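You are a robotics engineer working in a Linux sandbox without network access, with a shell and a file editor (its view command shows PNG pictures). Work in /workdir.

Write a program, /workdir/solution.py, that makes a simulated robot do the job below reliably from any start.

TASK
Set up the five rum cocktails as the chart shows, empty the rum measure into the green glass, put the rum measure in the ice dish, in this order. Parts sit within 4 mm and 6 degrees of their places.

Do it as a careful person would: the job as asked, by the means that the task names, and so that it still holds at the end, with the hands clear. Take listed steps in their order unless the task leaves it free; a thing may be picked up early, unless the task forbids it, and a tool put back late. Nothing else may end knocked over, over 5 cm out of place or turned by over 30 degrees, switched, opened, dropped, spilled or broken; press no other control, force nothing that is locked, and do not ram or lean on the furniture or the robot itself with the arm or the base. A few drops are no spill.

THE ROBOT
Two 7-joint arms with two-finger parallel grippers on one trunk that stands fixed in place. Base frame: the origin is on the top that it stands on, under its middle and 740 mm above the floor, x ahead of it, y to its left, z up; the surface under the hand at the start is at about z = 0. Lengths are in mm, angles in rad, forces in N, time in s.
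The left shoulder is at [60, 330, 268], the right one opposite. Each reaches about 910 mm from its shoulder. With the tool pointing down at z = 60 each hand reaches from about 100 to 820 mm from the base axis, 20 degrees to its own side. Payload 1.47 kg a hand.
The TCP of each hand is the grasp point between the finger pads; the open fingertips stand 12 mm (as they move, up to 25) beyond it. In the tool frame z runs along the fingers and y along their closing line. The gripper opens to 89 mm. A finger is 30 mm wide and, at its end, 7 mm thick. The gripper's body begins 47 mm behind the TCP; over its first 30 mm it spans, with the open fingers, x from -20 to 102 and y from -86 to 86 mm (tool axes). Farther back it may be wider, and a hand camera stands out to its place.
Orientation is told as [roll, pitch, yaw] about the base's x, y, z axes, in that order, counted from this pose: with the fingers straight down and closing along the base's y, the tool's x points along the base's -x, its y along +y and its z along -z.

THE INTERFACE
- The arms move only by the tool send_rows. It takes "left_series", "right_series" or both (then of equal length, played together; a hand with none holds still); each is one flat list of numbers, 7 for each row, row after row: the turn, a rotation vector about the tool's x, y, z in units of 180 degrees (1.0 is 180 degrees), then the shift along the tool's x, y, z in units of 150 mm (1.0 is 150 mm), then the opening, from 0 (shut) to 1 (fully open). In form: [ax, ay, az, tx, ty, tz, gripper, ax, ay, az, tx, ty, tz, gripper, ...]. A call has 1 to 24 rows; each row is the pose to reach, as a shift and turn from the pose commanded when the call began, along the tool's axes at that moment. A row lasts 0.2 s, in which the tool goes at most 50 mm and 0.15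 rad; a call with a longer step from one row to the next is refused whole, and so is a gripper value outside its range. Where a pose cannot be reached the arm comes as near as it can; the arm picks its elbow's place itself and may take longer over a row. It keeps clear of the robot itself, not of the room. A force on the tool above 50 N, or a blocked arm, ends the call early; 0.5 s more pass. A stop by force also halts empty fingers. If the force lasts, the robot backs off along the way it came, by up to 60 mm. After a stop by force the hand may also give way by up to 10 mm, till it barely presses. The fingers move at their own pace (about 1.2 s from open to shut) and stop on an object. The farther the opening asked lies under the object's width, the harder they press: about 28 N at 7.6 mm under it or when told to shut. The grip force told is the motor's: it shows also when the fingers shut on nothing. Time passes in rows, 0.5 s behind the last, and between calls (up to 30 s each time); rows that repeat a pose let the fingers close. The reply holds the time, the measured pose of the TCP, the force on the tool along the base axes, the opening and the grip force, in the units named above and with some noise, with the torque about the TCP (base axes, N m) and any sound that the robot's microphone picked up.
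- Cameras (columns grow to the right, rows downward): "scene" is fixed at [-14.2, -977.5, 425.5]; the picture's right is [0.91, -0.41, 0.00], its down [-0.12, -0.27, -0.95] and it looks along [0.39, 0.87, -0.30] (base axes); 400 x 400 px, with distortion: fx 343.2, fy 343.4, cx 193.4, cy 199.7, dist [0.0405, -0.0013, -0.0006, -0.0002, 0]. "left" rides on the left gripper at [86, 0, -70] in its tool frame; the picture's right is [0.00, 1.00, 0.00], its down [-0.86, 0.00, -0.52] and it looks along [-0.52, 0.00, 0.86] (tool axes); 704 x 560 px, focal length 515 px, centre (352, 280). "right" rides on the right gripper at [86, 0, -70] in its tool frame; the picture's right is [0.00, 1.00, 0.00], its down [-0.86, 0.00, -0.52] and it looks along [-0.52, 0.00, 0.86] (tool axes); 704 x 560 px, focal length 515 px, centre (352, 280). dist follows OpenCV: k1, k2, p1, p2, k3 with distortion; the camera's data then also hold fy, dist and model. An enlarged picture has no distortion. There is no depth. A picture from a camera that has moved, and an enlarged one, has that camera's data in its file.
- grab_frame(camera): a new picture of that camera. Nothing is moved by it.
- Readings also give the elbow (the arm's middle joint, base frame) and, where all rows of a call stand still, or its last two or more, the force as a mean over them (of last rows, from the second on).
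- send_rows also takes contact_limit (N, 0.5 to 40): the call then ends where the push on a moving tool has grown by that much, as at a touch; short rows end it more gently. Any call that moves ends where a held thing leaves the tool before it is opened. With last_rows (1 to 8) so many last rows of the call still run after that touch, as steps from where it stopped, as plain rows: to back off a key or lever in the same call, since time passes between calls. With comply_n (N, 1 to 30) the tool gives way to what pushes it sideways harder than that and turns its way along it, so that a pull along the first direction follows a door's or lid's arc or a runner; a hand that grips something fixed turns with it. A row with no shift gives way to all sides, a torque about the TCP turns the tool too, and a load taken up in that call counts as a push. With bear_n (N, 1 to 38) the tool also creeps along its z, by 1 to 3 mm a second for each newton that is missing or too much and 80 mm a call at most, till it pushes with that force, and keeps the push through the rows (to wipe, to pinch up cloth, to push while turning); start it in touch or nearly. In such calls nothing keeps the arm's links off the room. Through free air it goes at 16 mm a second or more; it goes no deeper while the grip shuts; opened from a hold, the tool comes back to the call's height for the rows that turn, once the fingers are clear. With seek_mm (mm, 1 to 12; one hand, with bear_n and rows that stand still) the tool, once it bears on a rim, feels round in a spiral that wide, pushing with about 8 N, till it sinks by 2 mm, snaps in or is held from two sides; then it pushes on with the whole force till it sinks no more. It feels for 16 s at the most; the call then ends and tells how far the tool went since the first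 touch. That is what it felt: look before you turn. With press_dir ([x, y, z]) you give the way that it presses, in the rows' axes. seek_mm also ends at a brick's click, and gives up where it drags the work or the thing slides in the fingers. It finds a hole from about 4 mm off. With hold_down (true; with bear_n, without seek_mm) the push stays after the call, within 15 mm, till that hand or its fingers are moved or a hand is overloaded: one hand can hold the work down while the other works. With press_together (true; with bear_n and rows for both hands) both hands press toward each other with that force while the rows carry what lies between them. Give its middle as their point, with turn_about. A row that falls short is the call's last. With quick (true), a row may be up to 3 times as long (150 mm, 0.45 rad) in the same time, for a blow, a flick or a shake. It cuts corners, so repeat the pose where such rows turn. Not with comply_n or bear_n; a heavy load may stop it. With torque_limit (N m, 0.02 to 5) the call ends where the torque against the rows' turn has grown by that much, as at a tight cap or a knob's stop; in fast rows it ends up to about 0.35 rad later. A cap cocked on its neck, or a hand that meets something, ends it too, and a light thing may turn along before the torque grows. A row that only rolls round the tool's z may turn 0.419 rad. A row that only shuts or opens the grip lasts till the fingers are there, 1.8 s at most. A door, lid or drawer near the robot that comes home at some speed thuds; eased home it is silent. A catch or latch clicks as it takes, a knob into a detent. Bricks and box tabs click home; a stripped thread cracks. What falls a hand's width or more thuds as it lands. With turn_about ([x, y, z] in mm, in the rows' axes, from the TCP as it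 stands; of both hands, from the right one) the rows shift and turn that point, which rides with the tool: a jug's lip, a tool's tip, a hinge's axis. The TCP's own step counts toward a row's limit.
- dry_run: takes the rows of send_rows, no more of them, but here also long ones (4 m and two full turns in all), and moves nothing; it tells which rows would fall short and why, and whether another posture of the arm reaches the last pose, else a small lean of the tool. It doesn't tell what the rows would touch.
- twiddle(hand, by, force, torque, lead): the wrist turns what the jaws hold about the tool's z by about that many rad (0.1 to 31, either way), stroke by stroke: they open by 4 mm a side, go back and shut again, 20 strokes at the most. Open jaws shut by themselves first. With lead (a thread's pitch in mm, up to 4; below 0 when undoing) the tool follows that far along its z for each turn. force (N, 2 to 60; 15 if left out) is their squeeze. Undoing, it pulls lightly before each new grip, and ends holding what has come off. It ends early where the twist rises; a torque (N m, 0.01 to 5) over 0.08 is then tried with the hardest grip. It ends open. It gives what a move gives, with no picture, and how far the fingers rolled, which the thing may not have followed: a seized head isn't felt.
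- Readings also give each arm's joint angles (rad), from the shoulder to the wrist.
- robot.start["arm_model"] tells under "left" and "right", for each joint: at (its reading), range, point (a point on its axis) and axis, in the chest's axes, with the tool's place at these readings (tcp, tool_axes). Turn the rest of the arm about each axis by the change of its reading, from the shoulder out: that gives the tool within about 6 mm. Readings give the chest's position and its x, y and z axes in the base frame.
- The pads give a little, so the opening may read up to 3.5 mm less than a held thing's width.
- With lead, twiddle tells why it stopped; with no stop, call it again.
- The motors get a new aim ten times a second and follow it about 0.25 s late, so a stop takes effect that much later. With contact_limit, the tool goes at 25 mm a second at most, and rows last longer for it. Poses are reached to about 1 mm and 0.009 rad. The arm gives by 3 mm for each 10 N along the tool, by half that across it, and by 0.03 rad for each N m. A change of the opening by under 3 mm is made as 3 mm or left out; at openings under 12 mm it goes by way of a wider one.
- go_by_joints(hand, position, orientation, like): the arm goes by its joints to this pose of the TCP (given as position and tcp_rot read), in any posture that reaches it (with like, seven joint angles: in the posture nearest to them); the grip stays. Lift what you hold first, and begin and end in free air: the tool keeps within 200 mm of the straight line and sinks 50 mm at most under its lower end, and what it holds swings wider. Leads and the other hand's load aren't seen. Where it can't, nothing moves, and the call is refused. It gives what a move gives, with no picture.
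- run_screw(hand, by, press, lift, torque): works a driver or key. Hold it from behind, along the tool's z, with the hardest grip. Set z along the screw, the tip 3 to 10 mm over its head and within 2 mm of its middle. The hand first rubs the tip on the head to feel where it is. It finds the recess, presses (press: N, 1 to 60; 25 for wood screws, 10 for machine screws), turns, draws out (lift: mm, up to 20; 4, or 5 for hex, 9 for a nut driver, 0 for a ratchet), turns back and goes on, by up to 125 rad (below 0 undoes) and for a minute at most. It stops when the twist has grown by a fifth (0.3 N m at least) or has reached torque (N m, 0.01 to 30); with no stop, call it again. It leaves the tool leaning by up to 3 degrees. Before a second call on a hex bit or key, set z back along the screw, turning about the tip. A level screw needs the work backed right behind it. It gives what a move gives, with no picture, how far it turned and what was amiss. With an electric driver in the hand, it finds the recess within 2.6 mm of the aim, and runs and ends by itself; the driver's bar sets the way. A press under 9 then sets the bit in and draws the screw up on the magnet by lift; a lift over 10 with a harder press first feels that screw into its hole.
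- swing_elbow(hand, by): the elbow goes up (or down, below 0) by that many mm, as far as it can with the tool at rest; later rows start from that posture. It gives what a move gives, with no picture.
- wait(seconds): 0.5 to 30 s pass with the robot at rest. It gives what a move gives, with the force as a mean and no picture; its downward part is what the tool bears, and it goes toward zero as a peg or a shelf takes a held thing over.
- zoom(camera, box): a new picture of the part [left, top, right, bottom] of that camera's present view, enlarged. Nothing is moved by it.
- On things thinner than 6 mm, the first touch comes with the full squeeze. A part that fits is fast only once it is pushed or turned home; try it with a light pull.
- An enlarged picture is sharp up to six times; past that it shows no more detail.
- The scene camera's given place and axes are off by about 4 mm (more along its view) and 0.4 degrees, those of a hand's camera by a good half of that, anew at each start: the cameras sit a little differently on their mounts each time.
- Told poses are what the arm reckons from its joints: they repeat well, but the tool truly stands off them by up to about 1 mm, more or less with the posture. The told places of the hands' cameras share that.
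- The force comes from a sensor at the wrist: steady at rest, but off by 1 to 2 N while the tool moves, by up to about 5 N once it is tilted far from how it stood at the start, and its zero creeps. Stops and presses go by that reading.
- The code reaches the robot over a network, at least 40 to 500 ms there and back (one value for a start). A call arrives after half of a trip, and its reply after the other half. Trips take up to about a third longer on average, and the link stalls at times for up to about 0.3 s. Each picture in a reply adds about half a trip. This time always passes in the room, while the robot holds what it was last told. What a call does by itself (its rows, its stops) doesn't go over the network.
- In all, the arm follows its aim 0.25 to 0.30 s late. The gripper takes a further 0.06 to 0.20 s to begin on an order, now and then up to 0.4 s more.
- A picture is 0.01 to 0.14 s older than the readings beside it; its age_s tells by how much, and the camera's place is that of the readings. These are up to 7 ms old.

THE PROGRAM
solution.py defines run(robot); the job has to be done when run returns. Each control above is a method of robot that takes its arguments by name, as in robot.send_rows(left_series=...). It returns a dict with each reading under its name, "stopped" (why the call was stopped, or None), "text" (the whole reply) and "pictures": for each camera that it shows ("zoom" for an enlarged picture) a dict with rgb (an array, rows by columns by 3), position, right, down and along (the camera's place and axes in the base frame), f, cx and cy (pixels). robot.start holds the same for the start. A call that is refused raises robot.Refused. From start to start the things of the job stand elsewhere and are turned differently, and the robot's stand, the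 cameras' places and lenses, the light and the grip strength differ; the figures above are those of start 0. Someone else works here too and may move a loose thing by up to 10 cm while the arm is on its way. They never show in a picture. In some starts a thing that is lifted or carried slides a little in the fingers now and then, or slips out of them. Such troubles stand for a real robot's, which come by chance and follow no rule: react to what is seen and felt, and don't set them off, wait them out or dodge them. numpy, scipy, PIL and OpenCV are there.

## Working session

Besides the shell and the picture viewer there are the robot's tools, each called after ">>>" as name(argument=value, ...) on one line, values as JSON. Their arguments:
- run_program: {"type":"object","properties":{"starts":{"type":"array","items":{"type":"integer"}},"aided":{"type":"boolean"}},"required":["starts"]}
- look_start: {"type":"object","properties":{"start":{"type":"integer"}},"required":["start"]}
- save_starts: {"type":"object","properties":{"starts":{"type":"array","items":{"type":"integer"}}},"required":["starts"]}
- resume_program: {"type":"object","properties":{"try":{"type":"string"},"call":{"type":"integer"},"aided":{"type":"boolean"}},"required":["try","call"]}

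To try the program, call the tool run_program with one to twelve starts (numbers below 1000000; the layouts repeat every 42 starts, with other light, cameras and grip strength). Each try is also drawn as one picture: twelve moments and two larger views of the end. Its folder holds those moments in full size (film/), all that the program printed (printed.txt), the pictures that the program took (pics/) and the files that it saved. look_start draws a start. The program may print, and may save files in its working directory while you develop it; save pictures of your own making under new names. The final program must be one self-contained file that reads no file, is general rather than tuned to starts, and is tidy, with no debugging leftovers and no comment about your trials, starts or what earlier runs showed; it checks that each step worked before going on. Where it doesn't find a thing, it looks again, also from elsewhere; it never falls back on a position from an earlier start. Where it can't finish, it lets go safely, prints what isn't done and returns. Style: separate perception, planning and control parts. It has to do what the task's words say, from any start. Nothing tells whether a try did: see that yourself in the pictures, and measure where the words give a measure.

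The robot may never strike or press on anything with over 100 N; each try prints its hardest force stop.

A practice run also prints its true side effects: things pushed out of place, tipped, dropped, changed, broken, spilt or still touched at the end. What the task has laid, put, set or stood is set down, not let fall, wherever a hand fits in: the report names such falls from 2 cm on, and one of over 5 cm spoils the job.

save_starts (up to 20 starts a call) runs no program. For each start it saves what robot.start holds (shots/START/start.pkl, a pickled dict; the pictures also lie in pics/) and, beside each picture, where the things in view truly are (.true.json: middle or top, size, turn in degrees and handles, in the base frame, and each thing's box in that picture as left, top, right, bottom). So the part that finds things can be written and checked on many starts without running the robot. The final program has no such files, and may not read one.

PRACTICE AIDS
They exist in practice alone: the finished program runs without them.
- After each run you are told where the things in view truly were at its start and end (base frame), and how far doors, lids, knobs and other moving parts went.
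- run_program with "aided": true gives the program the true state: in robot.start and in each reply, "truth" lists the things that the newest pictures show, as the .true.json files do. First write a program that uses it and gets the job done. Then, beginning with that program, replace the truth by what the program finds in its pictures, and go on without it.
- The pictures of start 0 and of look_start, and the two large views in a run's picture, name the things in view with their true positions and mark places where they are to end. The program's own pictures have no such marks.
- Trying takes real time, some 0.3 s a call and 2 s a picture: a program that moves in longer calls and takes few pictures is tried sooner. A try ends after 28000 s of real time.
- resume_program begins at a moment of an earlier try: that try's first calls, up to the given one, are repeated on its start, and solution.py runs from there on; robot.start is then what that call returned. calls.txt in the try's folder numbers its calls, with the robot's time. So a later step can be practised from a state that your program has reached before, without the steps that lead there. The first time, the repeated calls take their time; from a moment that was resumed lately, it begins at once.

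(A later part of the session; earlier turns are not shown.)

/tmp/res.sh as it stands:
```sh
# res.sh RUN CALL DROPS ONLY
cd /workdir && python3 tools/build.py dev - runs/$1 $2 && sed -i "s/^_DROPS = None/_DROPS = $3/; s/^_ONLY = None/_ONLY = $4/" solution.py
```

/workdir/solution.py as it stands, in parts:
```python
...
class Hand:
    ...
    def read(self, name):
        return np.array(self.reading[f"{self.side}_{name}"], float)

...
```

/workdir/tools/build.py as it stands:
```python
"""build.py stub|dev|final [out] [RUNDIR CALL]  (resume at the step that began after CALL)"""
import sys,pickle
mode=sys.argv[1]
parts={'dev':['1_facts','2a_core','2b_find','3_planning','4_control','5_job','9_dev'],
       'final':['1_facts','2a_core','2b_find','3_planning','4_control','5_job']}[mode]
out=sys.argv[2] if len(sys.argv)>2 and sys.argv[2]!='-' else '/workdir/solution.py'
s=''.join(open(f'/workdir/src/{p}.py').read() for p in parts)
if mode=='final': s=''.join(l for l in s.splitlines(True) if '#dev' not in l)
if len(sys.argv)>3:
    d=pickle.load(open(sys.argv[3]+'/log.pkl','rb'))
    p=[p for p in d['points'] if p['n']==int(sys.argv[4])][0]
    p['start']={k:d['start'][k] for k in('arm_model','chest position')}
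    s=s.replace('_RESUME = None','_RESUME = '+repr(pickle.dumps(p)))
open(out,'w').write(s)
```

```bash
cd /workdir && cat src/1_facts.py src/2a_core.py
```

```text
"""Five rum cocktails: glasses onto the tasting board, ice, fruit, then the rum.

The file has five parts: facts and geometry, perception, planning, control, and the job.
Lengths are in mm, angles in rad and forces in N; places are in the robot's base frame.
"""
from collections import Counter
from copy import copy
from dataclasses import dataclass, replace
from functools import cached_property
from itertools import islice, product

import cv2
import numpy as np
from scipy import optimize
from scipy.spatial.transform import Rotation

# ======================================================================================
# Facts and geometry
# ======================================================================================

# The chart, in the order of the names on the board: glass, fruit, and the turn of the ice
# block against the board as the top view draws it (None: no ice).
CHART = (
    ("green", "lime", np.radians(0)),
    ("blue", "lime", np.radians(25)),
    ("orange", "orange", np.radians(50)),
    ("yellow", "pineapple", None),
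    ("red", "lemon", None),
)
COLOURS = tuple(row[0] for row in CHART)
STANDING = ("board", "dish", "rack", "measure", *(f"{colour} glass" for colour in COLOURS))
NEEDED = Counter([*STANDING, *(row[1] for row in CHART),
                  *("ice" for row in CHART if row[2] is not None)])
FRUIT_BEARING = np.radians(30)  # where on the rim the top view draws the fruit

BOARD_HALF, BOARD_TOP = (240.0, 56.0), 22.0
WELL_PITCH, WELL_OFFSET, WELL_RADIUS, WELL_FLOOR = 92.0, 12.0, 26.8, 13.0
LABEL_OFFSET, LABEL_HALF = -40.0, (42.0, 9.6)
GLASS_HEIGHT, GLASS_RADIUS, RIM_RADIUS = 82.0, 29.0, 27.9
FOOT_RADIUS, GLASS_FLOOR = 25.5, 14.5
ICE_SIDE = 31.0
DISH_HALF, DISH_TOP, DISH_FLOOR = 67.5, 14.0, 4.0
MEASURE_HEIGHT, MEASURE_RADIUS, MEASURE_FOOT_RADIUS = 56.0, 21.5, 17.0
RACK_HALF, RACK_TOP, RACK_FLOOR, RACK_PITCH = (34.0, 88.0), 17.0, 5.0, 34.0
FRUIT_THICKNESS, SLIT_RADIUS = 7.0, 26.9  # the latter: where the slit goes over a glass's wall
FRUIT_SIZES = {  # width, height and depth of the slit
    "lime": (44.0, 43.0, 24.5),
    "lemon": (50.0, 49.0, 27.5),
    "orange": (56.0, 55.0, 30.5),
    "pineapple": (50.0, 44.0, 24.0),
}
VESSELS = {  # height, and the radii of the rim and of the foot
    "glass": (GLASS_HEIGHT, GLASS_RADIUS, FOOT_RADIUS),
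    "measure": (MEASURE_HEIGHT, MEASURE_RADIUS, MEASURE_FOOT_RADIUS),
}
VESSEL_SIZE = 45.0  # about that of either
HOLDERS = {"ice": "dish", **dict.fromkeys(FRUIT_SIZES, "rack")}

COUNTER = np.array([310.0, 0.0, 0.0]), (300.0, 860.0)  # middle and span of where things may be
CHART_FOOT, CHART_LEAN, CHART_HEIGHT = 500.0, np.radians(20), 265.0  # the charts stand behind this

FULL_OPENING, FINGER_WIDTH = 88.9, 30.0
CAMERA_PLACE = np.array([85.7, 0.2, -70.6])  # in the tool's axes
CAMERA_SLANT = 0.544  # between the camera's view and the fingers
TOOL_DOWN = np.diag([-1.0, 1.0, -1.0])
UP = np.array([0.0, 0.0, 1.0])


class Trouble(Exception):
    """A step did not work out."""


def wrap(angle, period=2 * np.pi):
    return (angle + period / 2) % period - period / 2


def bearing(angle):
    """The level unit vector (or vectors) at this angle."""
    return np.stack([np.cos(angle), np.sin(angle), np.zeros_like(angle, float)], -1)


def upright(yaw):
    """The axes (columns) of something that stands upright."""
    return np.stack([bearing(yaw), bearing(yaw + np.pi / 2), UP], 1)


def yaw_of(axes):
    return float(np.arctan2(-axes[0, 1], axes[1, 1]))


def level_distance(a, b):
    return float(np.hypot(a[0] - b[0], a[1] - b[1]))


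def at_height(point, z):
    return np.array([point[0], point[1], z], float)


def tip_reach(opening):
    """How far the fingertips stand beyond the TCP; they swing on parallel links."""
    return float(np.sqrt(55.0**2 - (opening / 2 - 9.0) ** 2) - 30.0)


@dataclass(frozen=True)
class Pose:
    """A pose of the TCP. The camera looks toward `heading`; a positive `tilt` raises the camera
    over the fingers; `roll` takes the closing line out of level."""

    place: np.ndarray
    heading: float
    tilt: float = 0.0
    roll: float = 0.0

    @staticmethod
    def of(place, axes):
        return Pose(place, *Rotation.from_matrix(axes @ TOOL_DOWN).as_euler("ZYX"))

    @cached_property
    def axes(self):
        return Rotation.from_euler("ZYX", self.angles).as_matrix() @ TOOL_DOWN

    @property
    def angles(self):
        return np.array([self.heading, self.tilt, self.roll])

    def shifted(self, by):
        return replace(self, place=self.place + by)

    def raised_to(self, z):
        return replace(self, place=at_height(self.place, z))

    def bringing(self, tool_point, target):
        """This pose, shifted so that a point given in the tool's axes is at the target."""
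        return replace(self, place=target - self.axes @ tool_point)


def aimed(heading, tilt=0.0):
    return Pose(np.zeros(3), heading, tilt)


@dataclass(eq=False)
class Thing:
    """Something on the counter: the middle of its underside, and its turn."""

    kind: str
    foot: np.ndarray
    yaw: float = 0.0
    colour: str = None  # of a glass
    served: bool = False  # it is on the board, or in or on a glass there
    lean: float = 0.0  # of a vessel that has fallen over, with its mouth toward the yaw

    @property
    def name(self):
        return f"{self.colour} glass" if self.colour else self.kind

    @property
    def shape(self):
        return f"lying {self.kind}" if self.lean else self.kind

    @property
    def axes(self):
        return Rotation.from_euler("ZY", [self.yaw, self.lean]).as_matrix()

    def point(self, x, y, z=0.0):
        return self.foot + self.axes @ (x, y, z)

    def placed(self, points):
        """Points that are given in the thing's own axes."""
        return self.foot + points @ self.axes.T

    def fallen_over(self):
        """This vessel lying on its side."""
        height, radius, foot_radius = VESSELS[self.kind]
        return replace(self, foot=self.foot + foot_radius * UP, served=False,
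                       lean=np.pi / 2 - (radius - foot_radius) / height)

    @property
    def middle(self):
        """The middle of the outline."""
        return self.point(0, 0, VESSELS[self.kind][0] / 2) if self.lean else self.foot

    @property
    def outline(self):
        """Half length, half width and corner radius as seen from above, and the top's height."""
        if self.kind in VESSELS:
            height, radius, _ = VESSELS[self.kind]
            shape = (height / 2, radius, 0, radius + 4) if self.lean else (0, 0, radius, height)
        elif self.kind in FRUIT_SIZES:
            width, height, _ = FRUIT_SIZES[self.kind]
            shape = width / 2, FRUIT_THICKNESS / 2, 0, height
        else:
            shape = {"board": (*BOARD_HALF, 0, BOARD_TOP), "rack": (*RACK_HALF, 0, RACK_TOP),
                     "dish": (DISH_HALF, DISH_HALF, 0, DISH_TOP),
                     "ice": (ICE_SIDE / 2, ICE_SIDE / 2, 0, ICE_SIDE)}[self.kind]
        return *shape[:3], self.foot[2] + shape[3]

    def gap_to(self, point):
        """How far a point is from the thing as seen from above; 0 over it."""
        half_x, half_y, radius, _ = self.outline
        beyond = np.abs((point - self.middle) @ upright(self.yaw))[:2] - (half_x, half_y)
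        return max(float(np.linalg.norm(np.maximum(beyond, 0))) - radius, 0.0)


class World:
    """What is known about the things on the counter."""

    def __init__(self):
        self.things = []
        self.last_seen = {}  # things that have gone missing, by name

    def get(self, name):
        return next((thing for thing in self.things if thing.name == name), None)

    def loose(self, name):
        """The things of this name that have not been served yet."""
        return [thing for thing in self.things if thing.name == name and not thing.served]

    def unserved(self, name):
        """How many things of this name are still to be served."""
        return NEEDED[name] - sum(thing.served for thing in self.things if thing.name == name)

    def lacks(self, names):
        """Those of the names of which a thing has gone missing, or is needed and not at hand."""
        return [name for name in names
                if name in self.last_seen or (self.unserved(name) and not self.loose(name))]

    def well(self, colour):
        along = (COLOURS.index(colour) - 2) * WELL_PITCH
        return self.get("board").point(along, WELL_OFFSET, WELL_FLOOR)

    def holder(self, thing):
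        """The dish or the rack, for ice or fruit that is still in it."""
        holder = self.get(HOLDERS.get(thing.kind))
        return holder if holder and not thing.served and holder.gap_to(thing.foot) == 0 else None

    def floor_at(self, point, size):
        """The height of what would carry a small thing of this size at a place."""
        board, dish = self.get("board"), self.get("dish")
        if board and board.gap_to(point) < size / 3:
            off_well = min(level_distance(point, self.well(colour)) for colour in COLOURS)
            return WELL_FLOOR if off_well < WELL_RADIUS - size / 2 else BOARD_TOP
        return DISH_FLOOR if dish and dish.gap_to(point) == 0 else 0.0

    def load_of(self, thing):
        """What lies in the dish or the rack, or has been served on the board."""
        if thing.kind == "board":
            return [other for other in self.things if other.served]
        return [other for other in self.things if self.holder(other) is thing]

    def served_with(self, glass, kind):
        """The ice in a glass, or the fruit on it."""
        return next((thing for thing in self.things if thing.served and thing.kind == kind
                     and level_distance(thing.foot, glass.foot) < WELL_PITCH / 2), None)

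    def move(self, thing, found):
        """A thing has been seen better, or elsewhere; its load goes along with it."""
        for moved in [*self.load_of(thing), thing]:
            moved.foot = found.point(*(moved.foot - thing.foot) @ upright(thing.yaw))
            moved.yaw += found.yaw - thing.yaw

    def forget(self, thing):
        """A thing is not where it was thought to be. A holder and its load go together."""
        holder = self.holder(thing) or thing
        for gone in [holder, *self.load_of(holder), thing]:
            if gone in self.things and (gone is thing or not gone.served):
                self.things.remove(gone)
                self.last_seen[gone.name] = gone
        self.last_seen[thing.name] = thing

    def add(self, thing):
        was = self.last_seen.pop(thing.name, None)
        if was and thing.kind == "board":
            self.move(was, thing)
        self.things.append(thing)


# ======================================================================================
# Perception
# ======================================================================================


def ring(radius, z, x=0.0, y=0.0, corners=48):
    return radius * bearing(np.arange(corners) * 2 * np.pi / corners) + [x, y, z]


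def plate(half, z, x=0.0, y=0.0, rounding=0.0):
    """The corners of a level rectangle."""
    round_ = ring(rounding, z, x, y, 32)
    angles = (np.arange(32) + 0.5) * np.pi / 16
    return round_ + np.sign(bearing(angles)) * [half[0] - rounding, half[1] - rounding, 0]


def box(xs, ys, zs):
    return np.array([(x, y, z) for x in xs for y in ys for z in zs], float)


@dataclass
class Camera:
    """A hand's camera: its place and its axes (rows: right, down, along) in the tool's axes."""

    place: np.ndarray
    axes: np.ndarray
    focal: float
    middle: np.ndarray

    @staticmethod
    def as_told(picture, tcp, tool):
        axes = np.array([picture[name] for name in ("right", "down", "along")])
        return Camera(tool.T @ (picture["position"] - tcp), axes @ tool, picture["f"],
                      np.array([picture["cx"], picture["cy"]]) - 0.5)


class View:
    """A picture of a hand's camera, and where it was taken from."""

    def __init__(self, rgb, camera, tcp, tool):
        self.camera, self.tcp, self.tool = camera, tcp, tool
        self.eye, self.axes = tcp + tool @ camera.place, camera.axes @ tool.T
        self.rgb = cv2.GaussianBlur(np.asarray(rgb, np.float32), (0, 0), 0.6)
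        self.clear = np.pad(np.ones(np.subtract(self.rgb.shape[:2], 4), np.float32), 2)

    def project(self, points):
        """The pixels of points; those behind the camera come to lie far outside the picture."""
        seen = (points - self.eye) @ self.axes.T
        rays = seen[..., :2] / np.maximum(seen[..., 2:], 1.0)
        return np.clip(self.camera.middle + self.camera.focal * rays, -1e4, 1e4)

    def hide(self, points, margin=4):
        """Leave out what a convex solid covers."""
        hull = cv2.convexHull(self.project(points).round().astype(np.int32))
        cv2.fillConvexPoly(self.clear, hull, 0)
        cv2.polylines(self.clear, [hull], True, 0, 2 * margin)

    def hide_fingers(self, opening):
        tip, half = tip_reach(opening), opening / 2
        for side in (-1, 1):
            for reach_x, thickness, backs in ((15, 8, (1, 30)), (15, 9, (17, 45)),
                                              (14, 22, (38, 60))):
                part = box((-reach_x, reach_x), (side * half, side * (half + thickness)),
                           tip - np.array(backs))
                self.hide(self.tcp + part @ self.tool.T)

    def sample(self, image, pixels):
        grid = pixels.reshape(len(pixels), -1, 2).astype(np.float32)
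        values = cv2.remap(image, grid, None, cv2.INTER_LINEAR)
        return values.reshape(pixels.shape[:-1] + image.shape[2:])

    def pixel_size(self, point):
        return max(float((point - self.eye) @ self.axes[2]), 40.0) / self.camera.focal

    def outline(self, solids, step=6.0):
        """Points along the silhouettes of convex solids, about `step` pixels apart.

        A solid is its corners and its shade: 1 if it is lighter than what surrounds it, -1 if
        darker, else 0. Returns the points, the silhouette's direction there, and the shades.
        """
        points, directions, shades = [], [], []
        for corners, shade in solids:
            pixels = self.project(corners)
            order = [0, 1]
            if len(corners) > 2:
                order = cv2.convexHull(pixels.astype(np.float32), returnPoints=False)[:, 0]
                order = [*order, order[0]]
            legs = np.linalg.norm(np.diff(pixels[order], axis=0), axis=1)
            run = np.concatenate([[0], np.cumsum(legs + 1e-6)])
            count = int(np.clip(run[-1] / step, 4, 300))
            at = (np.arange(count) + 0.5) * run[-1] / count
            leg = np.searchsorted(run, at) - 1
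            direction = np.diff(corners[order], axis=0)[leg]
            share = (at - run[leg]) / np.diff(run)[leg]
            points.append(corners[order][leg] + share[:, None] * direction)
            directions.append(direction / (np.linalg.norm(direction, axis=1, keepdims=True) + 1e-9))
            shades.append(np.full(count, shade))
        return np.vstack(points), np.vstack(directions), np.concatenate(shades)

    def edges_near(self, pixels, inward, shades, reach):
        """For each pixel, the offset of the clearest edge within reach, and its clearness."""
        offsets = np.arange(-reach - 1.5, reach + 1.75, 0.5)
        across = pixels[:, None] + offsets[:, None] * inward[:, None]
        along = (inward @ [[0, 1], [-1, 0]])[:, None]
        lines = [self.sample(self.rgb, across + shift * along) for shift in (-1.5, 0, 1.5)]
        profile = np.mean(lines, 0)
        change = profile[:, 4:] - profile[:, :-4]
        strength = np.linalg.norm(change, axis=2)
        strength *= change.sum(2) * shades[:, None] >= 0
        before, here, after = strength[:, :-2], strength[:, 1:-1], strength[:, 2:]
        aslant = np.linalg.norm(lines[2] - lines[0], axis=2)[:, 3:-3]
        clearness = here**2 / (here**2 + 14.0**2 + aslant**2) * (here >= before) * (here > after)
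        sharpness = np.maximum(2 * here - before - after, 1e-6)
        offsets = offsets[3:-3] + 0.25 * (after - before) / sharpness
        best = np.argmax(clearness * np.sqrt(here) * np.exp(-0.5 * (offsets / reach) ** 2), 1)
        rows = np.arange(len(best))
        return np.clip(offsets[rows, best], -reach, reach), clearness[rows, best]


@dataclass
class Fit:
    """Where a model lies in a view, and how well the picture bears it out."""

    origin: np.ndarray
    axes: np.ndarray
    support: float = 0.0  # the share of the visible outline that lies on an edge
    visible: float = 0.0  # the share of the outline that is in sight


def align(view, solids, origin, axes, leeway, reaches=(5, 3, 2, 1.5)):
    """Move a model onto the picture's edges. `leeway` tells how far it may be off at the
    outset, along and about its own axes; `reaches` are the search widths in pixels."""
    leeway = np.array([*leeway, 0.4])  # the last unknown: blur makes dark things look thinner
    state, fit = np.zeros(7), Fit(origin, axes)
    for reach in reaches:
        placed = [(fit.origin + corners @ fit.axes.T, shade) for corners, shade in solids]
        points, directions, shades = view.outline(placed)
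        seen = view.sample(view.clear, view.project(points)) > 0.99
        if seen.sum() < 8:
            return Fit(origin, axes)
        points, directions, shades = points[seen], directions[seen], shades[seen]
        pixels = view.project(points)
        inward = (view.project(points + 0.1 * directions) - pixels) @ [[0, 1], [-1, 0]]
        inward /= np.linalg.norm(inward, axis=1, keepdims=True) + 1e-9
        offsets, clearness = view.edges_near(pixels, inward, shades, reach)
        motions = [*axes.T, *(np.cross(axis, points - fit.origin) for axis in axes.T)]
        slopes = [((view.project(points + 1e-3 * motion) - pixels) * inward).sum(1) * 1e3
                  for motion in motions]
        slopes = np.stack([*slopes, shades], 1) * leeway
        wanted = offsets + slopes[:, :6] @ state[:6]
        for width in np.geomspace(reach, max(reach / 3, 0.7), 5):
            misfit = wanted - slopes @ state
            weights = clearness / (1 + (misfit / width) ** 2) ** 2
            state = np.linalg.solve(slopes.T * weights @ slopes + 2 * np.eye(7),
                                    slopes.T @ (weights * wanted))
        motion = (state * leeway)[:6]
        support = np.mean(clearness * np.exp(-0.5 * ((wanted - slopes @ state) / 0.8) ** 2))
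        fit = Fit(origin + axes @ motion[:3], axes @ Rotation.from_rotvec(motion[3:]).as_matrix(),
                  float(support), float(seen.mean()))
    return fit


FINGER_EDGES = np.array([  # the silhouette of a wide open finger, in the tool's axes
    [(15.0, 53.15, -24.0), (15.0, 53.05, -8.0)], [(15.0, 52.15, -4.0), (15.0, 52.15, 9.0)],
    [(15.0, 51.0, 10.5), (15.0, 47.5, 10.5)], [(11.0, 44.45, 10.55), (-10.0, 44.45, 10.5)],
    [(-14.1, 44.45, 6.0), (-14.1, 44.45, -15.0)],
])


def calibrated(camera, pictures):
    """Correct a camera's told place by where it sees the wide open fingers. In the mean of
    pictures from several places only the fingers are sharp."""
    view = View(np.mean(pictures, 0), camera, np.zeros(3), np.eye(3))
    edges = [(edge, -1) for edge in (*FINGER_EDGES * [1, -1, 1], *FINGER_EDGES[:, ::-1])]
    leeway = (3, 3, 3, 0.004, 0.004, 0.004)
    fits = [align(view, edges, start, np.eye(3), leeway, (16, 8, 4, 2))
            for start in box((-4, 0, 4), (-2.5, 2.5), (0,))]
    fit = align(view, edges, max(fits, key=lambda fit: fit.support).origin, np.eye(3), leeway)
    if fit.support < 0.4:
        return None
    return replace(camera, place=fit.axes.T @ (camera.place - fit.origin),
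                   axes=camera.axes @ fit.axes)
```

```bash
cd /workdir && cat src/2b_find.py
```

```text
def slab(profile):
    """The corners of a slice of fruit with this profile (x, z)."""
    return np.array([(x, side * FRUIT_THICKNESS / 2, z) for x, z in profile for side in (-1, 1)])


def wheel(kind):
    width, height, _ = FRUIT_SIZES[kind]
    return slab(ring(width / 2, 0, 0, height - width / 2)[:, :2])


def cone(kind, margin=0.0):
    """The corners of a vessel's outside."""
    height, radius, foot_radius = VESSELS[kind]
    return np.vstack([ring(radius + margin, height), ring(foot_radius + margin, 0)])


def ice_block():
    shrunk = box(*[(-ICE_SIDE / 2 + 3, ICE_SIDE / 2 - 3)] * 2, (3, ICE_SIDE - 3))
    ball = box(*[(-1, -0.4, 0.4, 1)] * 3)
    return (shrunk[:, None] + 3 * ball / np.linalg.norm(ball, axis=1)[:, None]).reshape(-1, 3)


WEDGE = [(-10.8, 0), (10.8, 0), *((x, 44 - x**2 / 95) for x in np.linspace(-25, 25, 13))]
WELLS = WELL_PITCH * np.arange(-2, 3)  # along the board
SLOTS = box((0,), RACK_PITCH * np.arange(-2, 3), (RACK_FLOOR,))
MODELS = {  # solids with their shades, and the height at which most of their edges lie
    "glass": ([(ring(GLASS_RADIUS, GLASS_HEIGHT), -1),
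               (ring(2 * RIM_RADIUS - GLASS_RADIUS, GLASS_HEIGHT), 1)], GLASS_HEIGHT),
    "measure": ([(ring(MEASURE_RADIUS, MEASURE_HEIGHT), 0),
                 (ring(MEASURE_RADIUS - 1.2, MEASURE_HEIGHT), 0)], MEASURE_HEIGHT),
    "board": ([(plate(BOARD_HALF, BOARD_TOP), 0)]
              + [(plate(LABEL_HALF, BOARD_TOP, x, LABEL_OFFSET), 0) for x in WELLS]
              + [(ring(WELL_RADIUS, BOARD_TOP, x, WELL_OFFSET), -1) for x in WELLS],
              BOARD_TOP),
    "dish": ([(plate((DISH_HALF, DISH_HALF), DISH_TOP - 0.7, rounding=12), 0)], DISH_TOP),
    "rack": ([(plate(RACK_HALF, RACK_FLOOR), 1)], RACK_FLOOR),
    "ice": ([(ice_block(), 0)], ICE_SIDE / 2),
    "lying glass": ([(ring(FOOT_RADIUS, 0), 0), (ring(26.1, GLASS_FLOOR), 0), (cone("glass"), 0)],
                    0.0),
    "lying measure": ([(cone("measure"), 0)], 0.0),
    "pineapple": ([(slab(WEDGE), 0)], 25.0),
    **{kind: ([(wheel(kind), 0)], 25.0) for kind in ("lime", "lemon", "orange")},
}
FLOORS = {  # the edges that show when one looks into a vessel
    "glass": [(ring(24.2, 11.7), 0), (ring(25.9, 15.0), 0)],
    "measure": [(ring(MEASURE_FOOT_RADIUS - 1, 2.5), 0)],
}
SYMMETRY = {"board": 2 * np.pi, "rack": np.pi, "dish": np.pi / 2, "ice": np.pi / 2}
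# How well the pictures have to bear a model out.
FOUND_FROM_AFAR = {"glass": 0.42, "measure": 0.44, "board": 0.68, "dish": 0.53, "rack": 0.5}
FOUND_CLOSE_UP = {"glass": 0.33, "measure": 0.33, "board": 0.5, "dish": 0.4, "rack": 0.3,
                  "ice": 0.33, **dict.fromkeys(FRUIT_SIZES, 0.4)}
QUARTER_TURNS = np.radians(np.arange(-42, 45, 6))
GLASS_HUES = {"green": (92, 16), "blue": (235, 30), "orange": (23, 4.5), "yellow": (46, 8),
              "red": (6, 6)}  # middle and spread, in degrees
RIND_COLOURS = {"lime": (150, 190, 75), "lemon": (240, 228, 125), "orange": (245, 185, 115),
                "pineapple": (205, 160, 80), None: (190, 178, 155)}


def body_of(thing):
    """The corners of a convex solid that covers a thing, in its own axes."""
    return cone(thing.kind, 1.0) if thing.kind in VESSELS else MODELS[thing.kind][0][0][0]


def top_view(view, middle, size, cell):
    """The picture laid onto the level plane through `middle` (rows along x), and where it is
    clear."""
    corner = middle - view.eye - cell * np.array([*size, 0])
    seen = view.axes @ np.column_stack([(0, cell, 0), (cell, 0, 0), corner])
    warp = np.vstack([view.camera.focal * seen[:2] + np.outer(view.camera.middle, seen[2]), seen[2]])
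    colours, clear = (cv2.warpPerspective(image, warp, (2 * size[1] + 1, 2 * size[0] + 1),
                                          flags=cv2.INTER_LINEAR | cv2.WARP_INVERSE_MAP)
                      for image in (view.rgb, view.clear))
    return colours, clear > 0.99


def edge_field(views, middle, size, cell):
    """The edges in a level plane as the views agree on them: the cosine and sine of twice their
    direction, weighted by their clearness, and how much of each cell is in sight."""
    total = np.zeros((2 * size[0] + 1, 2 * size[1] + 1, 3), np.float32)
    for view in views:
        colours, clear = top_view(view, middle, size, cell)
        clear = cv2.erode(clear.astype(np.uint8), np.ones((3, 3)))
        left, top, width, height = cv2.boundingRect(clear)
        part = np.s_[max(top - 3, 0):top + height + 3, max(left - 3, 0):left + width + 3]
        along_x = cv2.Sobel(colours[part], -1, 0, 1, scale=0.25)
        along_y = cv2.Sobel(colours[part], -1, 1, 0, scale=0.25)
        xx, yy, xy = (cv2.GaussianBlur((a * b).sum(2), (0, 0), 0.8)
                      for a, b in ((along_x, along_x), (along_y, along_y), (along_x, along_y)))
        scale = clear[part] / (xx + yy + 14.0**2)
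        total[part] += np.dstack([(yy - xx) * scale, -2 * xy * scale, clear[part]])
    total /= np.maximum(total[..., 2:], 1)
    return total


def peaks(scores, count, apart):
    """The indices of the best peaks above 0, `apart` cells from each other."""
    left, found = scores.copy(), []
    for _ in range(count):
        x, y = np.unravel_index(left.argmax(), left.shape)
        if left[x, y] <= 0:
            break
        found.append((x, y))
        cv2.circle(left, (int(y), int(x)), int(apart), 0, -1)
    return found


def search(views, guess, span, turns=(0.0,), count=1):
    """The places within `span` (along x and y) of a guess, at these turns from it, where its
    outline best matches the edges."""
    solids, height = MODELS[guess.shape]
    middle, eye = guess.foot + height * UP, views[0].eye
    cell = max(0.5, min(view.pixel_size(middle) for view in views))
    merged = 3 if guess.kind in ("board", "dish", "rack") else 2 if guess.lean else 1
    outlines = []
    for turn in turns:
        turned = replace(guess, yaw=guess.yaw + turn)
        points, directions, _ = views[0].outline(
            [(turned.placed(corners), shade) for corners, shade in solids], 2.0 * merged)
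        rays = np.stack([points, points + 0.1 * directions]) - eye
        ends = (eye - middle + rays * (middle[2] - eye[2]) / rays[..., 2:])[..., :2]
        outlines.append((ends[0] / (cell * merged), 2 * np.arctan2(*(ends[1] - ends[0]).T[::-1])))
    reach = int(max(np.abs(cells).max() for cells, _ in outlines)) + 2
    half = np.ceil(np.broadcast_to(span, 2) / (cell * merged)).astype(int)
    edges = edge_field(views, middle, (half + reach) * merged, cell)
    edges = cv2.split(cv2.blur(edges, (merged, merged))[::merged, ::merged])
    best, best_turn = np.zeros((2, *2 * half + 1))
    for turn, (cells, angles) in zip(turns, outlines):
        sums = []
        for layer, weights in zip(edges, (np.cos(angles), np.sin(angles), 1.0)):
            kernel = np.zeros((2 * reach + 1, 2 * reach + 1), np.float32)
            np.add.at(kernel, tuple(cells.round().astype(int).T + reach), weights)
            sums.append(cv2.filter2D(layer, -1, kernel)[reach:-reach, reach:-reach])
        scores = (sums[0] + sums[1]) / (sums[2] + 0.3 * len(cells))
        best, best_turn = np.maximum(best, scores), np.where(scores > best, turn, best_turn)
    return [(replace(guess, yaw=guess.yaw + best_turn[peak],
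                     foot=guess.foot + [*(peak - half) * cell * merged, 0]), best[peak])
            for peak in peaks(best, count, 12 / (cell * merged))]


def fit_thing(view, thing, reaches=(5, 3, 2, 1.5)):
    leeway = (3, 3, 1, 0, 0, 0.1 if thing.kind in SYMMETRY else 0.0)
    if thing.lean:
        leeway = (1.5, 3, 3, 0.1, 0.03, 0)
    return align(view, MODELS[thing.shape][0], thing.foot, thing.axes, leeway, reaches)


def refined(views, thing):
    """A thing fitted in each view that shows it, and how well these views bear it out."""
    fits = [fit_thing(view, thing) for view in views]
    visible, support = np.array([(fit.visible, fit.support) for fit in fits]).T
    weights = (visible * support) ** 4 + 1e-12
    foot = np.average([fit.origin for fit in fits], 0, weights)
    turn = np.average([wrap(yaw_of(fit.axes) - thing.yaw) for fit in fits], 0, weights)
    merit = np.average(support, 0, visible**2 + 1e-9) * min(visible.max() / 0.5, 1)
    return replace(thing, foot=at_height(foot, thing.foot[2]), yaw=thing.yaw + turn), merit


def colours_at(views, points):
    """The colours of the points in every view that shows them."""
    seen = [view.sample(view.rgb, pixels)[view.sample(view.clear, pixels) > 0.99]
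            for view in views for pixels in [view.project(points)]]
    return np.vstack([*seen, np.zeros((1, 3), np.float32)])


def hues_at(views, points):
    """Their hues, in degrees, and their saturations."""
    return cv2.cvtColor(colours_at(views, points)[None] / 255, cv2.COLOR_RGB2HSV)[0].T[:2]


def colour_votes(view, glass):
    """How many spots of a glass's floor show each of the five colours. Spots that glare washes
    out have no vote, and those seen through the wall, which adds the counter's hue, a small one."""
    spots = glass.foot + np.vstack([ring(r, GLASS_FLOOR, corners=r) for r in (7, 14, 19)])
    at_rim = spots + (view.eye - spots) * (GLASS_HEIGHT - GLASS_FLOOR) / (view.eye - spots)[:, 2:]
    direct = np.linalg.norm((at_rim - glass.foot)[:, :2], axis=1) < RIM_RADIUS - 3
    middle, spread = np.array([GLASS_HUES[name] for name in COLOURS]).T[..., None]
    votes = np.zeros(len(COLOURS))
    for chosen, weight in ((direct, 1.0), (~direct, 0.15)):
        if chosen.any():
            hue, saturation = hues_at([view], spots[chosen])
            likeness = np.exp(-0.5 * (wrap(hue - middle, 360) / spread) ** 2)
            votes += weight * (likeness / (likeness.sum(0) + 0.05)) @ (saturation > 0.2)
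    return votes


def paleness(views, thing):
    """The share of a thing's top that is greyer or whiter than the wooden counter about it."""
    def saturations(halves, z):
        grid = box(*(np.linspace(-half, half, 9) for half in halves), (0,))
        points = at_height(thing.middle, z) + grid @ upright(thing.yaw).T
        return hues_at(views, points[[z > 0 or thing.gap_to(point) > 10 for point in points]])[1]

    *halves, radius, top = thing.outline
    halves = np.add(halves, radius)
    own, about = saturations(0.7 * halves, top), saturations(halves + 14, 0)
    return float(np.mean(own[:, None] < about - 0.15))


def sparkle(views, middle, span):
    """How much fine texture there is in a level plane, in 1 mm cells about `middle`. Ice has
    much of it. Steep views count most, and places that glare washes out hardly at all."""
    total, weight = 0.0, 0.02
    for view in views:
        colours, clear = top_view(view, middle, (span, span), 1.0)
        detail = ((colours - cv2.medianBlur(colours.astype(np.uint8), 9)) ** 2).sum(2)
        lit = cv2.blur((colours.min(2) < 240).astype(np.float32), (15, 15))
        steepness = (view.eye - middle)[2] / np.linalg.norm(view.eye - middle)
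        trust = clear * (lit + 0.05) * steepness**6
        total, weight = total + trust * detail / (detail + 8.0**2), weight + trust
    return total / weight


def sparkle_of(views, block):
    return float(sparkle(views, block.foot + ICE_SIDE / 2 * UP, 13).mean())


def candidates(views, kind, count, middle, span):
    """What looks like things of a kind, with how much it does, best first."""
    turns = np.arange(0, SYMMETRY.get(kind, 0.01), np.radians(2 if kind == "board" else 4))
    found = []
    for guess, _ in search(views, Thing(kind, middle), span, turns, count):
        thing, merit = refined(views, guess)
        if kind in ("dish", "rack", "measure"):
            merit *= min(0.2 + paleness(views, thing), 1)
        found.append((thing, merit))
    return sorted(found, key=lambda pair: -pair[1])


def find_ice(views, middle, yaw, reach, count):
    """Ice blocks that lie within a square about `middle`, the clearest first."""
    span = int(1.42 * reach)
    offsets = box(*[np.arange(-span, span + 1)] * 2, (0,)).reshape(2 * span + 1, -1, 3)
    inside = np.abs(offsets @ upright(yaw)).max(2) <= reach
    scores = sparkle(views, middle + ICE_SIDE / 2 * UP, span)
    scores = cv2.blur((scores - np.median(scores[inside])) * inside, (31, 31))
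    print("  ice peaks", [round(float(scores[x, y]), 2) for x, y in peaks(scores + 1, 4, 34)])  #dev
    nearest = min(views, key=lambda view: level_distance(view.eye, middle))
    blocks = []
    for x, y in peaks(scores - 0.09, count, 1.1 * ICE_SIDE):
        guess = Thing("ice", middle + offsets[x, y], yaw)
        blocks += [block for block, _ in search([nearest], guess, 4, QUARTER_TURNS)] or [guess]
    return blocks


def fruit_shapes(views, rack):
    """For each kind of fruit, how well its outline fits what stands in each of the slots."""
    racks = [(view, fit_thing(view, rack)) for view in views]
    racks = [(view, fit) for view, fit in racks if fit.visible >= 0.5 and fit.support >= 0.4]
    shapes = {kind: np.zeros(len(SLOTS)) for kind in FRUIT_SIZES}
    for (view, base), kind in product(racks, FRUIT_SIZES):
        fits = [align(view, MODELS[kind][0], base.origin + base.axes @ slot, base.axes,
                      (0.5, 0.5, 0.3, 0, 0, 0), (2, 1.5)) for slot in SLOTS]
        shapes[kind] += [fit.support * fit.visible / len(racks) for fit in fits]
    return {**shapes, None: np.full(len(SLOTS), 0.3 * bool(racks))}


def find_fruit(views, rack, kinds):
    """Fruit of these kinds in the rack's slots, told apart by outline and colour."""
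    rind = np.array([(x, y, 44 - x**2 / 45) for x in np.linspace(-13, 13, 9) for y in (-1, 0, 1)])
    colours = np.array([
        np.median(colours_at(views, rack.placed(slot + rind)), 0)
        for slot in SLOTS])
    kinds = [*kinds, *[None] * (len(SLOTS) - len(kinds))]
    unlike = colours[:, None] - [RIND_COLOURS[kind] for kind in kinds]
    unlike = np.linalg.norm(unlike - 0.4 * unlike.mean(2, keepdims=True), axis=2)
    shapes = fruit_shapes(views, rack)
    costs = unlike / 60 - np.array([shapes[kind] for kind in kinds]).T / 0.08
    return [Thing(kinds[column], rack.point(*SLOTS[row]), rack.yaw)
            for row, column in zip(*optimize.linear_sum_assignment(costs))
            if kinds[column] and np.ptp(colours[row]) > 35]


def new_things(world, views, kind, count, area):
    """Things of a kind within an area that stand clear of all that is known, best first."""
    known = [thing for thing in world.things if not (thing.served and kind == "board")]
    found = []
    for thing, merit in candidates(views, kind, count, *area):
        gap = min((other.gap_to(thing.foot) for other in known + found), default=np.inf)
        print("cand", kind, thing.foot[:2], round(merit, 2), gap > 18) if merit > 0.3 else 0  #dev
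        on_chart = kind not in VESSELS and thing.foot[0] > CHART_FOOT
        if merit >= FOUND_FROM_AFAR[kind] and gap > 18 and not on_chart:
            found.append(thing)
    return found


def add_unmoved(world, views):
    """Add the missing things that are still about where they were last seen."""
    for was in list(world.last_seen.values()):
        if was.name in STANDING and not was.lean:
            for thing, merit in candidates(views, was.kind, 1, was.foot, 25.0):
                print("unmoved", was.name, thing.foot - was.foot, round(merit, 2))  #dev
                level = abs(world.floor_at(thing.foot, VESSEL_SIZE) - thing.foot[2]) < 5
                if merit >= FOUND_FROM_AFAR[was.kind] and level:
                    world.add(replace(was, foot=thing.foot, yaw=thing.yaw))


def add_glasses(world, views, area):
    """Glasses are told apart by their colours; one that shows none may be the only one left."""
    colours = [colour for colour in COLOURS if not world.get(f"{colour} glass")]
    glasses = colours and new_things(world, views, "glass", 14, area)[:len(COLOURS)]
    if not glasses:
        return
    all_votes = np.array([sum(colour_votes(view, glass) for view in views) for glass in glasses])
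    votes = all_votes[:, [COLOURS.index(colour) for colour in colours]]
    print("colours", colours, votes.round().astype(int).tolist())  #dev
    rows, columns = optimize.linear_sum_assignment(np.sqrt(votes), maximize=True)
    sure = votes[rows, columns] >= 3
    one_left = len(glasses) == len(colours) == sure.sum() + 1
    for row, column, shown in zip(rows, columns, sure):
        if shown or (one_left and all_votes[row].sum() < 10):
            world.add(replace(glasses[row], colour=colours[column]))


def add_ingredients(world, views):
    """Add the ice in the dish and the fruit in the rack that is still to be served."""
    dish, rack, found = world.get("dish"), world.get("rack"), []
    if dish and not world.load_of(dish):
        count = world.unserved("ice") - len(world.loose("ice"))
        found += find_ice(views, dish.point(0, 0, DISH_FLOOR), dish.yaw, 54, count)
    if rack and not world.load_of(rack):
        kinds = [kind for kind in FRUIT_SIZES for _ in range(world.unserved(kind))]
        found += find_fruit(views, rack, kinds)
    for thing in found:
        world.add(thing)


def complete(world, views, area):
    """Add to the world what it lacks and the views show within an area (middle, span)."""
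    add_unmoved(world, views)
    for kind in ("board", "dish", "rack"):
        if not world.get(kind):
            for thing in new_things(world, views, kind, 4, area)[:1]:
                world.add(thing)
    add_glasses(world, views, area)
    if not world.get("measure"):
        for measure in new_things(world, views, "measure", 14, area)[:1]:
            world.add(measure)
    add_ingredients(world, views)


def tiles(views, area, size):
    """Squares that cover an area, each with the view that shows it best."""
    middle, span = area
    counts = np.ceil(np.broadcast_to(span, 2) / size - 0.5).astype(int)
    for tile in middle + size * box(*(range(-count, count + 1) for count in counts), (0,)):
        spots = tile + size * box(*[np.linspace(-0.5, 0.5, 5)] * 2, (0,))
        shares = [view.sample(view.clear, view.project(spots)).mean() for view in views]
        best = np.argmax([share * (view.eye[2] / np.linalg.norm(view.eye - tile)) ** 2
                          for view, share in zip(views, shares)])
        if shares[best] > 0.2:
            yield tile, views[best]


def lifted(thing, view, by):
    """What looks the same in a view but lies higher."""
    ray = view.eye - thing.foot
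    return replace(thing, foot=thing.foot + ray * by / ray[2])


def without_known(world, view):
    """A copy of a view that leaves out the known things, but not what may lie on the board or
    in the dish."""
    view = copy(view)
    view.clear = view.clear.copy()
    for thing in world.things:
        if thing.kind == "board":
            for x in WELLS:
                view.hide(thing.placed(plate(LABEL_HALF, BOARD_TOP, x, LABEL_OFFSET)), 2)
        elif thing.kind == "rack":
            view.hide(thing.placed(np.vstack([plate(RACK_HALF, z) for z in (0, RACK_TOP)])), 2)
        elif thing.kind != "dish":
            view.hide(thing.placed(body_of(thing)), 2)
    return view


def stands_out(views, lying):
    """How much a lying measure, or the coloured base of a lying glass, is of one colour, the
    right one, and unlike what is about it."""
    def colours(view, xs, ys, zs):
        return colours_at([view], lying.placed(box(xs, ys, zs)))

    height, _, radius = VESSELS[lying.kind]
    length = GLASS_FLOOR if lying.kind == "glass" else height
    along, top = np.linspace(0.2, 0.8, 4) * length, np.linspace(-0.7, 0.7, 9) * radius
    scores = []
    for view in views:
        own = np.vstack([colours(view, [-np.sqrt(radius**2 - y**2)], [y], along)[:-1] for y in top])
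        if len(own) < 18:
            continue
        about = [colours(view, [0], [side * (radius + 9)], along) for side in (-1, 1)]
        about += [colours(view, [-radius], top, [z]) for z in (-7, length + 7)]
        colour = np.median(own, 0)
        contrast = np.mean([min(np.median(np.linalg.norm(others - colour, axis=1)) / 45, 1)
                            for others in about])
        hue, saturation = cv2.cvtColor(own[None] / 255, cv2.COLOR_RGB2HSV)[0].T[:2]
        right = saturation < 0.45
        if lying.colour:
            middle, spread = GLASS_HUES[lying.colour]
            right = (np.abs(wrap(hue - middle - 5, 360)) < spread + 14) & (saturation > 0.25)
        scores.append(contrast * right.mean())
    return float(np.mean(scores or 0))


def find_lying(world, views, area, vessel):
    """What looks like a vessel that has fallen over, the likeliest first."""
    guesses = []
    for tile, view in tiles(views, area, 160):
        lying = replace(vessel, foot=tile, lean=0.0).fallen_over()
        for guess, score in search([view], lying, 84, np.radians(np.arange(0, 360, 6)), 12):
            guess = lifted(guess, view, world.floor_at(guess.point(0, 0, 20), 60))
            guesses.append((score * stands_out(views, guess), guess))
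    fits = [refined(views, guess) for _, guess in sorted(guesses, key=lambda pair: -pair[0])[:8]]
    fits = [(merit * stands_out(views, thing), thing) for thing, merit in fits]
    print("  lying", [(thing.middle.round().tolist(), round(merit, 2)) for merit, thing in fits])  #dev
    return [thing for merit, thing in sorted(fits, key=lambda pair: -pair[0]) if merit > 0.15]


def find_on_top(world, views, area, vessel):
    """What looks like a vessel that stands on the board or in the dish."""
    found = []
    for guess, _ in candidates(views, vessel.kind, 4, area[0] + WELL_FLOOR * UP, area[1]):
        floor = world.floor_at(guess.foot, VESSEL_SIZE)
        thing, merit = refined(views, Thing(vessel.kind, at_height(guess.foot, floor), 0.0,
                                            vessel.colour))
        print("  on top", thing.foot, round(merit, 2))  #dev
        if floor and merit >= FOUND_FROM_AFAR[vessel.kind]:
            found.append(thing)
    return found


def find_stray_ice(world, views, area):
    """What looks like a block of ice anywhere in an area, the likeliest first."""
    guesses = []
    for tile, view in tiles(views, area, 160):
        scores = cv2.blur(sparkle(views, tile + ICE_SIDE / 2 * UP, 100), (27, 27))
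        for x, y in peaks(scores[16:-16, 16:-16] - 0.1, 3, ICE_SIDE):
            guess = Thing("ice", tile + [x - 84, y - 84, 0])
            guess = lifted(guess, view, world.floor_at(guess.foot, ICE_SIDE))
            guesses += [(score * sparkle_of(views, block), block)
                        for block, score in search([view], guess, 9, QUARTER_TURNS)]
    print("  stray", [(thing.foot.round().tolist(), round(float(merit), 2)) for merit, thing in sorted(guesses, key=lambda pair: -pair[0])[:4]])  #dev
    return [block for _, block in sorted(guesses, key=lambda pair: -pair[0])
            if block.foot[0] < CHART_FOOT + 50]


def find_fallen(world, views, area, name):
    """Guesses at where a missing vessel or block of ice has fallen, to be looked at closely."""
    was, views = world.last_seen.get(name), [without_known(world, view) for view in views]
    if name == "ice":
        glasses = [thing for thing in world.things if thing.kind == "glass" and thing.served
                   and not world.served_with(thing, "ice")]
        return [Thing("ice", glass.foot + GLASS_FLOOR * UP, served=True) for glass in glasses
                if was and glass.gap_to(was.foot) < 40] + find_stray_ice(world, views, area)[:3]
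    if was and was.kind in VESSELS:
        return find_on_top(world, views, area, was) + find_lying(world, views, area, was)[:3]
    return []


def outline_in(view, thing):
    return view.outline([(thing.placed(corners), 0) for corners, _ in MODELS[thing.shape][0]])[0]


def in_sight(view, thing):
    """Whether a view would show enough of a thing's outline to locate it."""
    share = np.mean(view.sample(view.clear, view.project(outline_in(view, thing))) > 0.99)
    return share >= (0.08 if thing.kind == "board" else 0.3)


def dazzled(view, thing):
    """Whether glare washes out the thing's place, as where the dish mirrors a lamp."""
    return np.mean(colours_at([view], outline_in(view, thing)).min(1) > 235) > 0.35


def close_fits(view, thing):
    """Fits of a thing to a close view, from the starts that suit it."""
    if thing.kind in FRUIT_SIZES:  # a wide search would slide along a slice seen edge on
        return [fit_thing(view, replace(thing, foot=thing.point(*shift)))
                for shift in box((0, -2, 2), (0, -1.5, 1.5), (0,))]
    if thing.kind in ("board", "dish", "rack"):
        return [fit_thing(view, thing, (*wide, 5, 3, 2, 1.5)) for wide in ((), (8,), (12, 8))]
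    if thing.kind == "ice" and thing.served:
        return [fit_thing(view, replace(thing, foot=thing.point(*shift), yaw=thing.yaw + turn))
                for turn in QUARTER_TURNS for shift in [(0, 0), *ring(2, 0, corners=4)]]
    turns = np.radians(np.arange(-12, 13, 3)) if thing.kind == "ice" or thing.lean else (0.0,)
    guesses = [guess for guess, _ in search([view], thing, 10, turns)] or [thing]
    if thing.shape == "glass" and thing.foot[2] == BOARD_TOP:  # it may lean on a well's edge
        rim = [(corners - GLASS_HEIGHT * UP, shade) for corners, shade in MODELS["glass"][0]]
        return [align(view, rim, guess.point(0, 0, GLASS_HEIGHT), guess.axes,
                      (3, 3, 4, 0.1, 0.1, 0), (12, 8, 5, 3, 2)) for guess in (thing, *guesses)]
    return [fit_thing(view, guess) for guess in guesses]


def locate(view, thing):
    """The thing as a close view shows it, or None if it is not about where it should be."""
    fit = max(close_fits(view, thing), key=lambda fit: fit.support)
    found = replace(thing, foot=at_height(fit.origin, thing.foot[2]), yaw=yaw_of(fit.axes))
    alike = True
    if thing.kind == "ice" and (thing.served or fit.visible > 0.6):
        alike = sparkle_of([view], found) > (0.5 if thing.served else 0.12)
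    elif thing.lean:
        alike = stands_out([view], found) > 0.3
        print("  stands out", round(stands_out([view], found), 2))  #dev
    print("  loc", thing.name, fit.origin - thing.foot, round(np.degrees(wrap(found.yaw - thing.yaw)), 1), f"s{fit.support:.2f} m{sparkle_of([view], found):.2f} v{fit.visible:.2f}")  #dev
    return found if fit.support >= FOUND_CLOSE_UP[thing.kind] and alike else None


def ice_yaw(view, block):
    """The turn of a block in a glass, from straight above. Its pale corners, reaching out over
    the coloured floor, tell that better than its bumpy outline."""
    angles = np.arange(144) * np.pi / 72
    spots = block.point(0, 0, ICE_SIDE - 3) + np.linspace(17, 20, 9)[:, None, None] * bearing(angles)
    colours = view.sample(view.rgb, view.project(spots))
    saturation = cv2.cvtColor(colours / 255, cv2.COLOR_RGB2HSV)[..., 1]
    turn = wrap(np.angle((saturation * np.exp(4j * angles)).sum()) / 4 - block.yaw, np.pi / 2)
    return block.yaw + turn if abs(turn) < np.radians(8) else block.yaw


def held_fit(view, kind, foot, axes):
    """Fit a glass or the measure that is held, given how it sat before (in the tool's axes).
    It can only have slid between the pads and turned about their closing line."""
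    rim = MODELS[kind][1] * UP
    solids = [(corners - rim, shade) for corners, shade in MODELS[kind][0] + FLOORS[kind]]

    def from_start(slide, turn):
        turned = view.tool @ axes @ Rotation.from_rotvec([0, turn, 0]).as_matrix()
        origin = view.tcp + view.tool @ (foot + axes @ (rim + slide))
        return align(view, solids, origin, turned, (2, 0.7, 2, 0.02, 0.06, 0), (8, 4, 2))

    def merit(slide, fit):
        return fit.support - 0.03 * slide.any() - 0.002 * np.linalg.norm(slide)

    fits = [(slide, from_start(slide, 0)) for slide in box((0, -4, 4), (0,), range(-30, 19, 3))]
    fits = sorted(fits, key=lambda pair: -merit(*pair))[:4]
    fits += [(slide, from_start(slide, turn)) for slide, _ in fits for turn in (-0.1, 0.1)]
    fit = max(fits, key=lambda pair: merit(*pair))[1]
    return replace(fit, origin=fit.origin - fit.axes @ rim)


def has_rum(view, fit):
    """Whether the edge of a liquid shows on the wall of the measure that this fit has found."""
    edges = [ring(np.interp(z, (0, MEASURE_HEIGHT), (MEASURE_FOOT_RADIUS, MEASURE_RADIUS)) - 1.2, z)
             for z in range(14, 46, 4)]
    fits = [align(view, [(edge, 0)], fit.origin, fit.axes, (1, 1, 1, 0, 0, 0), (3, 2))
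            for edge in edges]
    print("  rum", round(max(fit.support for fit in fits), 2))  #dev
    return max(fit.support for fit in fits) > 0.25
```

```bash
cd /workdir && grep -n "==\|Trouble" runs/041_start15/log.txt | head -30; bash /tmp/res.sh 041_start15 203 None None && python3 -c "import ast;ast.parse(open('solution.py').read())" && echo ok
```

```text
1:[0] == place_glass green
32:[61] == place_glass blue
43:[91] == place_glass orange
47:[100] Trouble: the orange glass is not where it was.
63:[133] == place_glass yellow
73:[168] == place_glass red
78:[183] Trouble: stopped in row 5 (right hand): the held thing left the tool; the commanded pose is now the measured one.
93:[203] Trouble: neither hand can do it with the red glass where it is.
94:[203] Trouble: neither hand can do it with the red glass where it is.
95:[203] Trouble: neither hand can do it with the red glass where it is.
96:[203] Trouble: neither hand can do it with the red glass where it is.
97:[203] Trouble: neither hand can do it with the red glass where it is.
98:[203] == place_glass red
99:[203] Trouble: neither hand can do it with the red glass where it is.
100:[203] Trouble: neither hand can do it with the red glass where it is.
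101:[203] Trouble: neither hand can do it with the red glass where it is.
102:[203] Trouble: neither hand can do it with the red glass where it is.
103:[203] Trouble: neither hand can do it with the red glass where it is.
104:[203] Trouble: neither hand can do it with the red glass where it is.
105:[203] == stand_clear
ok
```

>>> resume_program(try="041_start15", call=203, aided=true)

```text
start 15: the program ran to its end; ended at 984 s after 350 calls; force stops 0; side effects: none; picture: runs/042_start15/film.png
truly, at the start (base frame, mm): tasting board middle [202.0, -13.0, 11.0], turned 73.0 degrees; green glass middle [458.0, -124.0, 41.0], turned 67.0 degrees; ice block middle [242.0, 312.0, 20.0], turned 52.0 degrees; lime wheel middle [345.0, -323.0, 27.0], turned -84.0 degrees; blue glass middle [415.0, 469.0, 41.0], turned -70.0 degrees; ice block middle [271.0, 365.0, 20.0], turned 59.0 degrees; lime wheel middle [278.0, -330.0, 27.0], turned -84.0 degrees; orange glass middle [496.0, 8.0, 41.0], turned 25.0 degrees; ice block middle [189.0, 341.0, 20.0], turned 66.0 degrees; orange wheel middle [413.0, -316.0, 33.0], turned -84.0 degrees; yellow glass middle [510.0, -221.0, 41.0], turned 8.0 degrees; pineapple wedge middle [312.0, -326.0, 27.0], turned -84.0 degrees; red glass middle [431.0, 147.0, 41.0], turned -164.0 degrees; lemon wheel middle [379.0, -320.0, 30.0], turned -84.0 degrees; rum measure middle [368.0, 275.0, 28.0], turned 161.0 degrees; dish top [230.0, 353.0, 4.0], turned 61.0 degrees
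truly, at the end (base frame, mm): tasting board middle [202.0, -13.0, 11.0], turned 73.0 degrees; green glass middle [135.0, -185.0, 54.0], turned 142.0 degrees; ice block middle [135.0, -185.0, 43.0], turned 162.0 degrees; lime wheel middle [129.0, -160.0, 92.0], turned -78.0 degrees; blue glass middle [163.0, -98.0, 54.0], turned -156.0 degrees; ice block middle [163.0, -98.0, 43.0], turned -171.0 degrees; lime wheel middle [157.0, -72.0, 92.0], turned -77.0 degrees; orange glass middle [191.0, -10.0, 54.0], turned -10.0 degrees; ice block middle [191.0, -8.0, 43.0], turned 31.0 degrees; orange wheel middle [185.0, 17.0, 92.0], turned 103.0 degrees; yellow glass middle [217.0, 78.0, 54.0], turned -52.0 degrees; pineapple wedge middle [211.0, 104.0, 93.0], turned 103.0 degrees; red glass middle [245.0, 167.0, 54.0], turned -144.0 degrees; lemon wheel middle [239.0, 193.0, 92.0], turned 103.0 degrees; rum measure middle [230.0, 353.0, 32.0], turned 160.0 degrees; dish top [230.0, 353.0, 4.0], turned 61.0 degrees
[553] All done.
```

```bash
cd /workdir && python3 tools/build.py final /tmp/final.py && awk 'length>100 {print FILENAME": "FNR": "length}' /tmp/final.py; wc -l /tmp/final.py; python3 - <<'E'
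import ast,re
s=open('/tmp/final.py').read()
t=ast.parse(s)
names=[]
for n in ast.walk(t):
    if isinstance(n,(ast.FunctionDef,ast.ClassDef)): names.append(n.name)
for n in t.body:
    if isinstance(n,ast.Assign):
        for x in ast.walk(n.targets[0]):
            if isinstance(x,ast.Name): names.append(x.id)
    if isinstance(n,(ast.Import,ast.ImportFrom)):
        names+= [a.asname or a.name for a in n.names]
for n in names:
    if len(re.findall(r'\b'+n+r'\b',s))<2: print('unused',n)
E
python3 tools/build.py dev
```

```text
/tmp/final.py: 530: 101
/tmp/final.py: 963: 101
2114 /tmp/final.py
```

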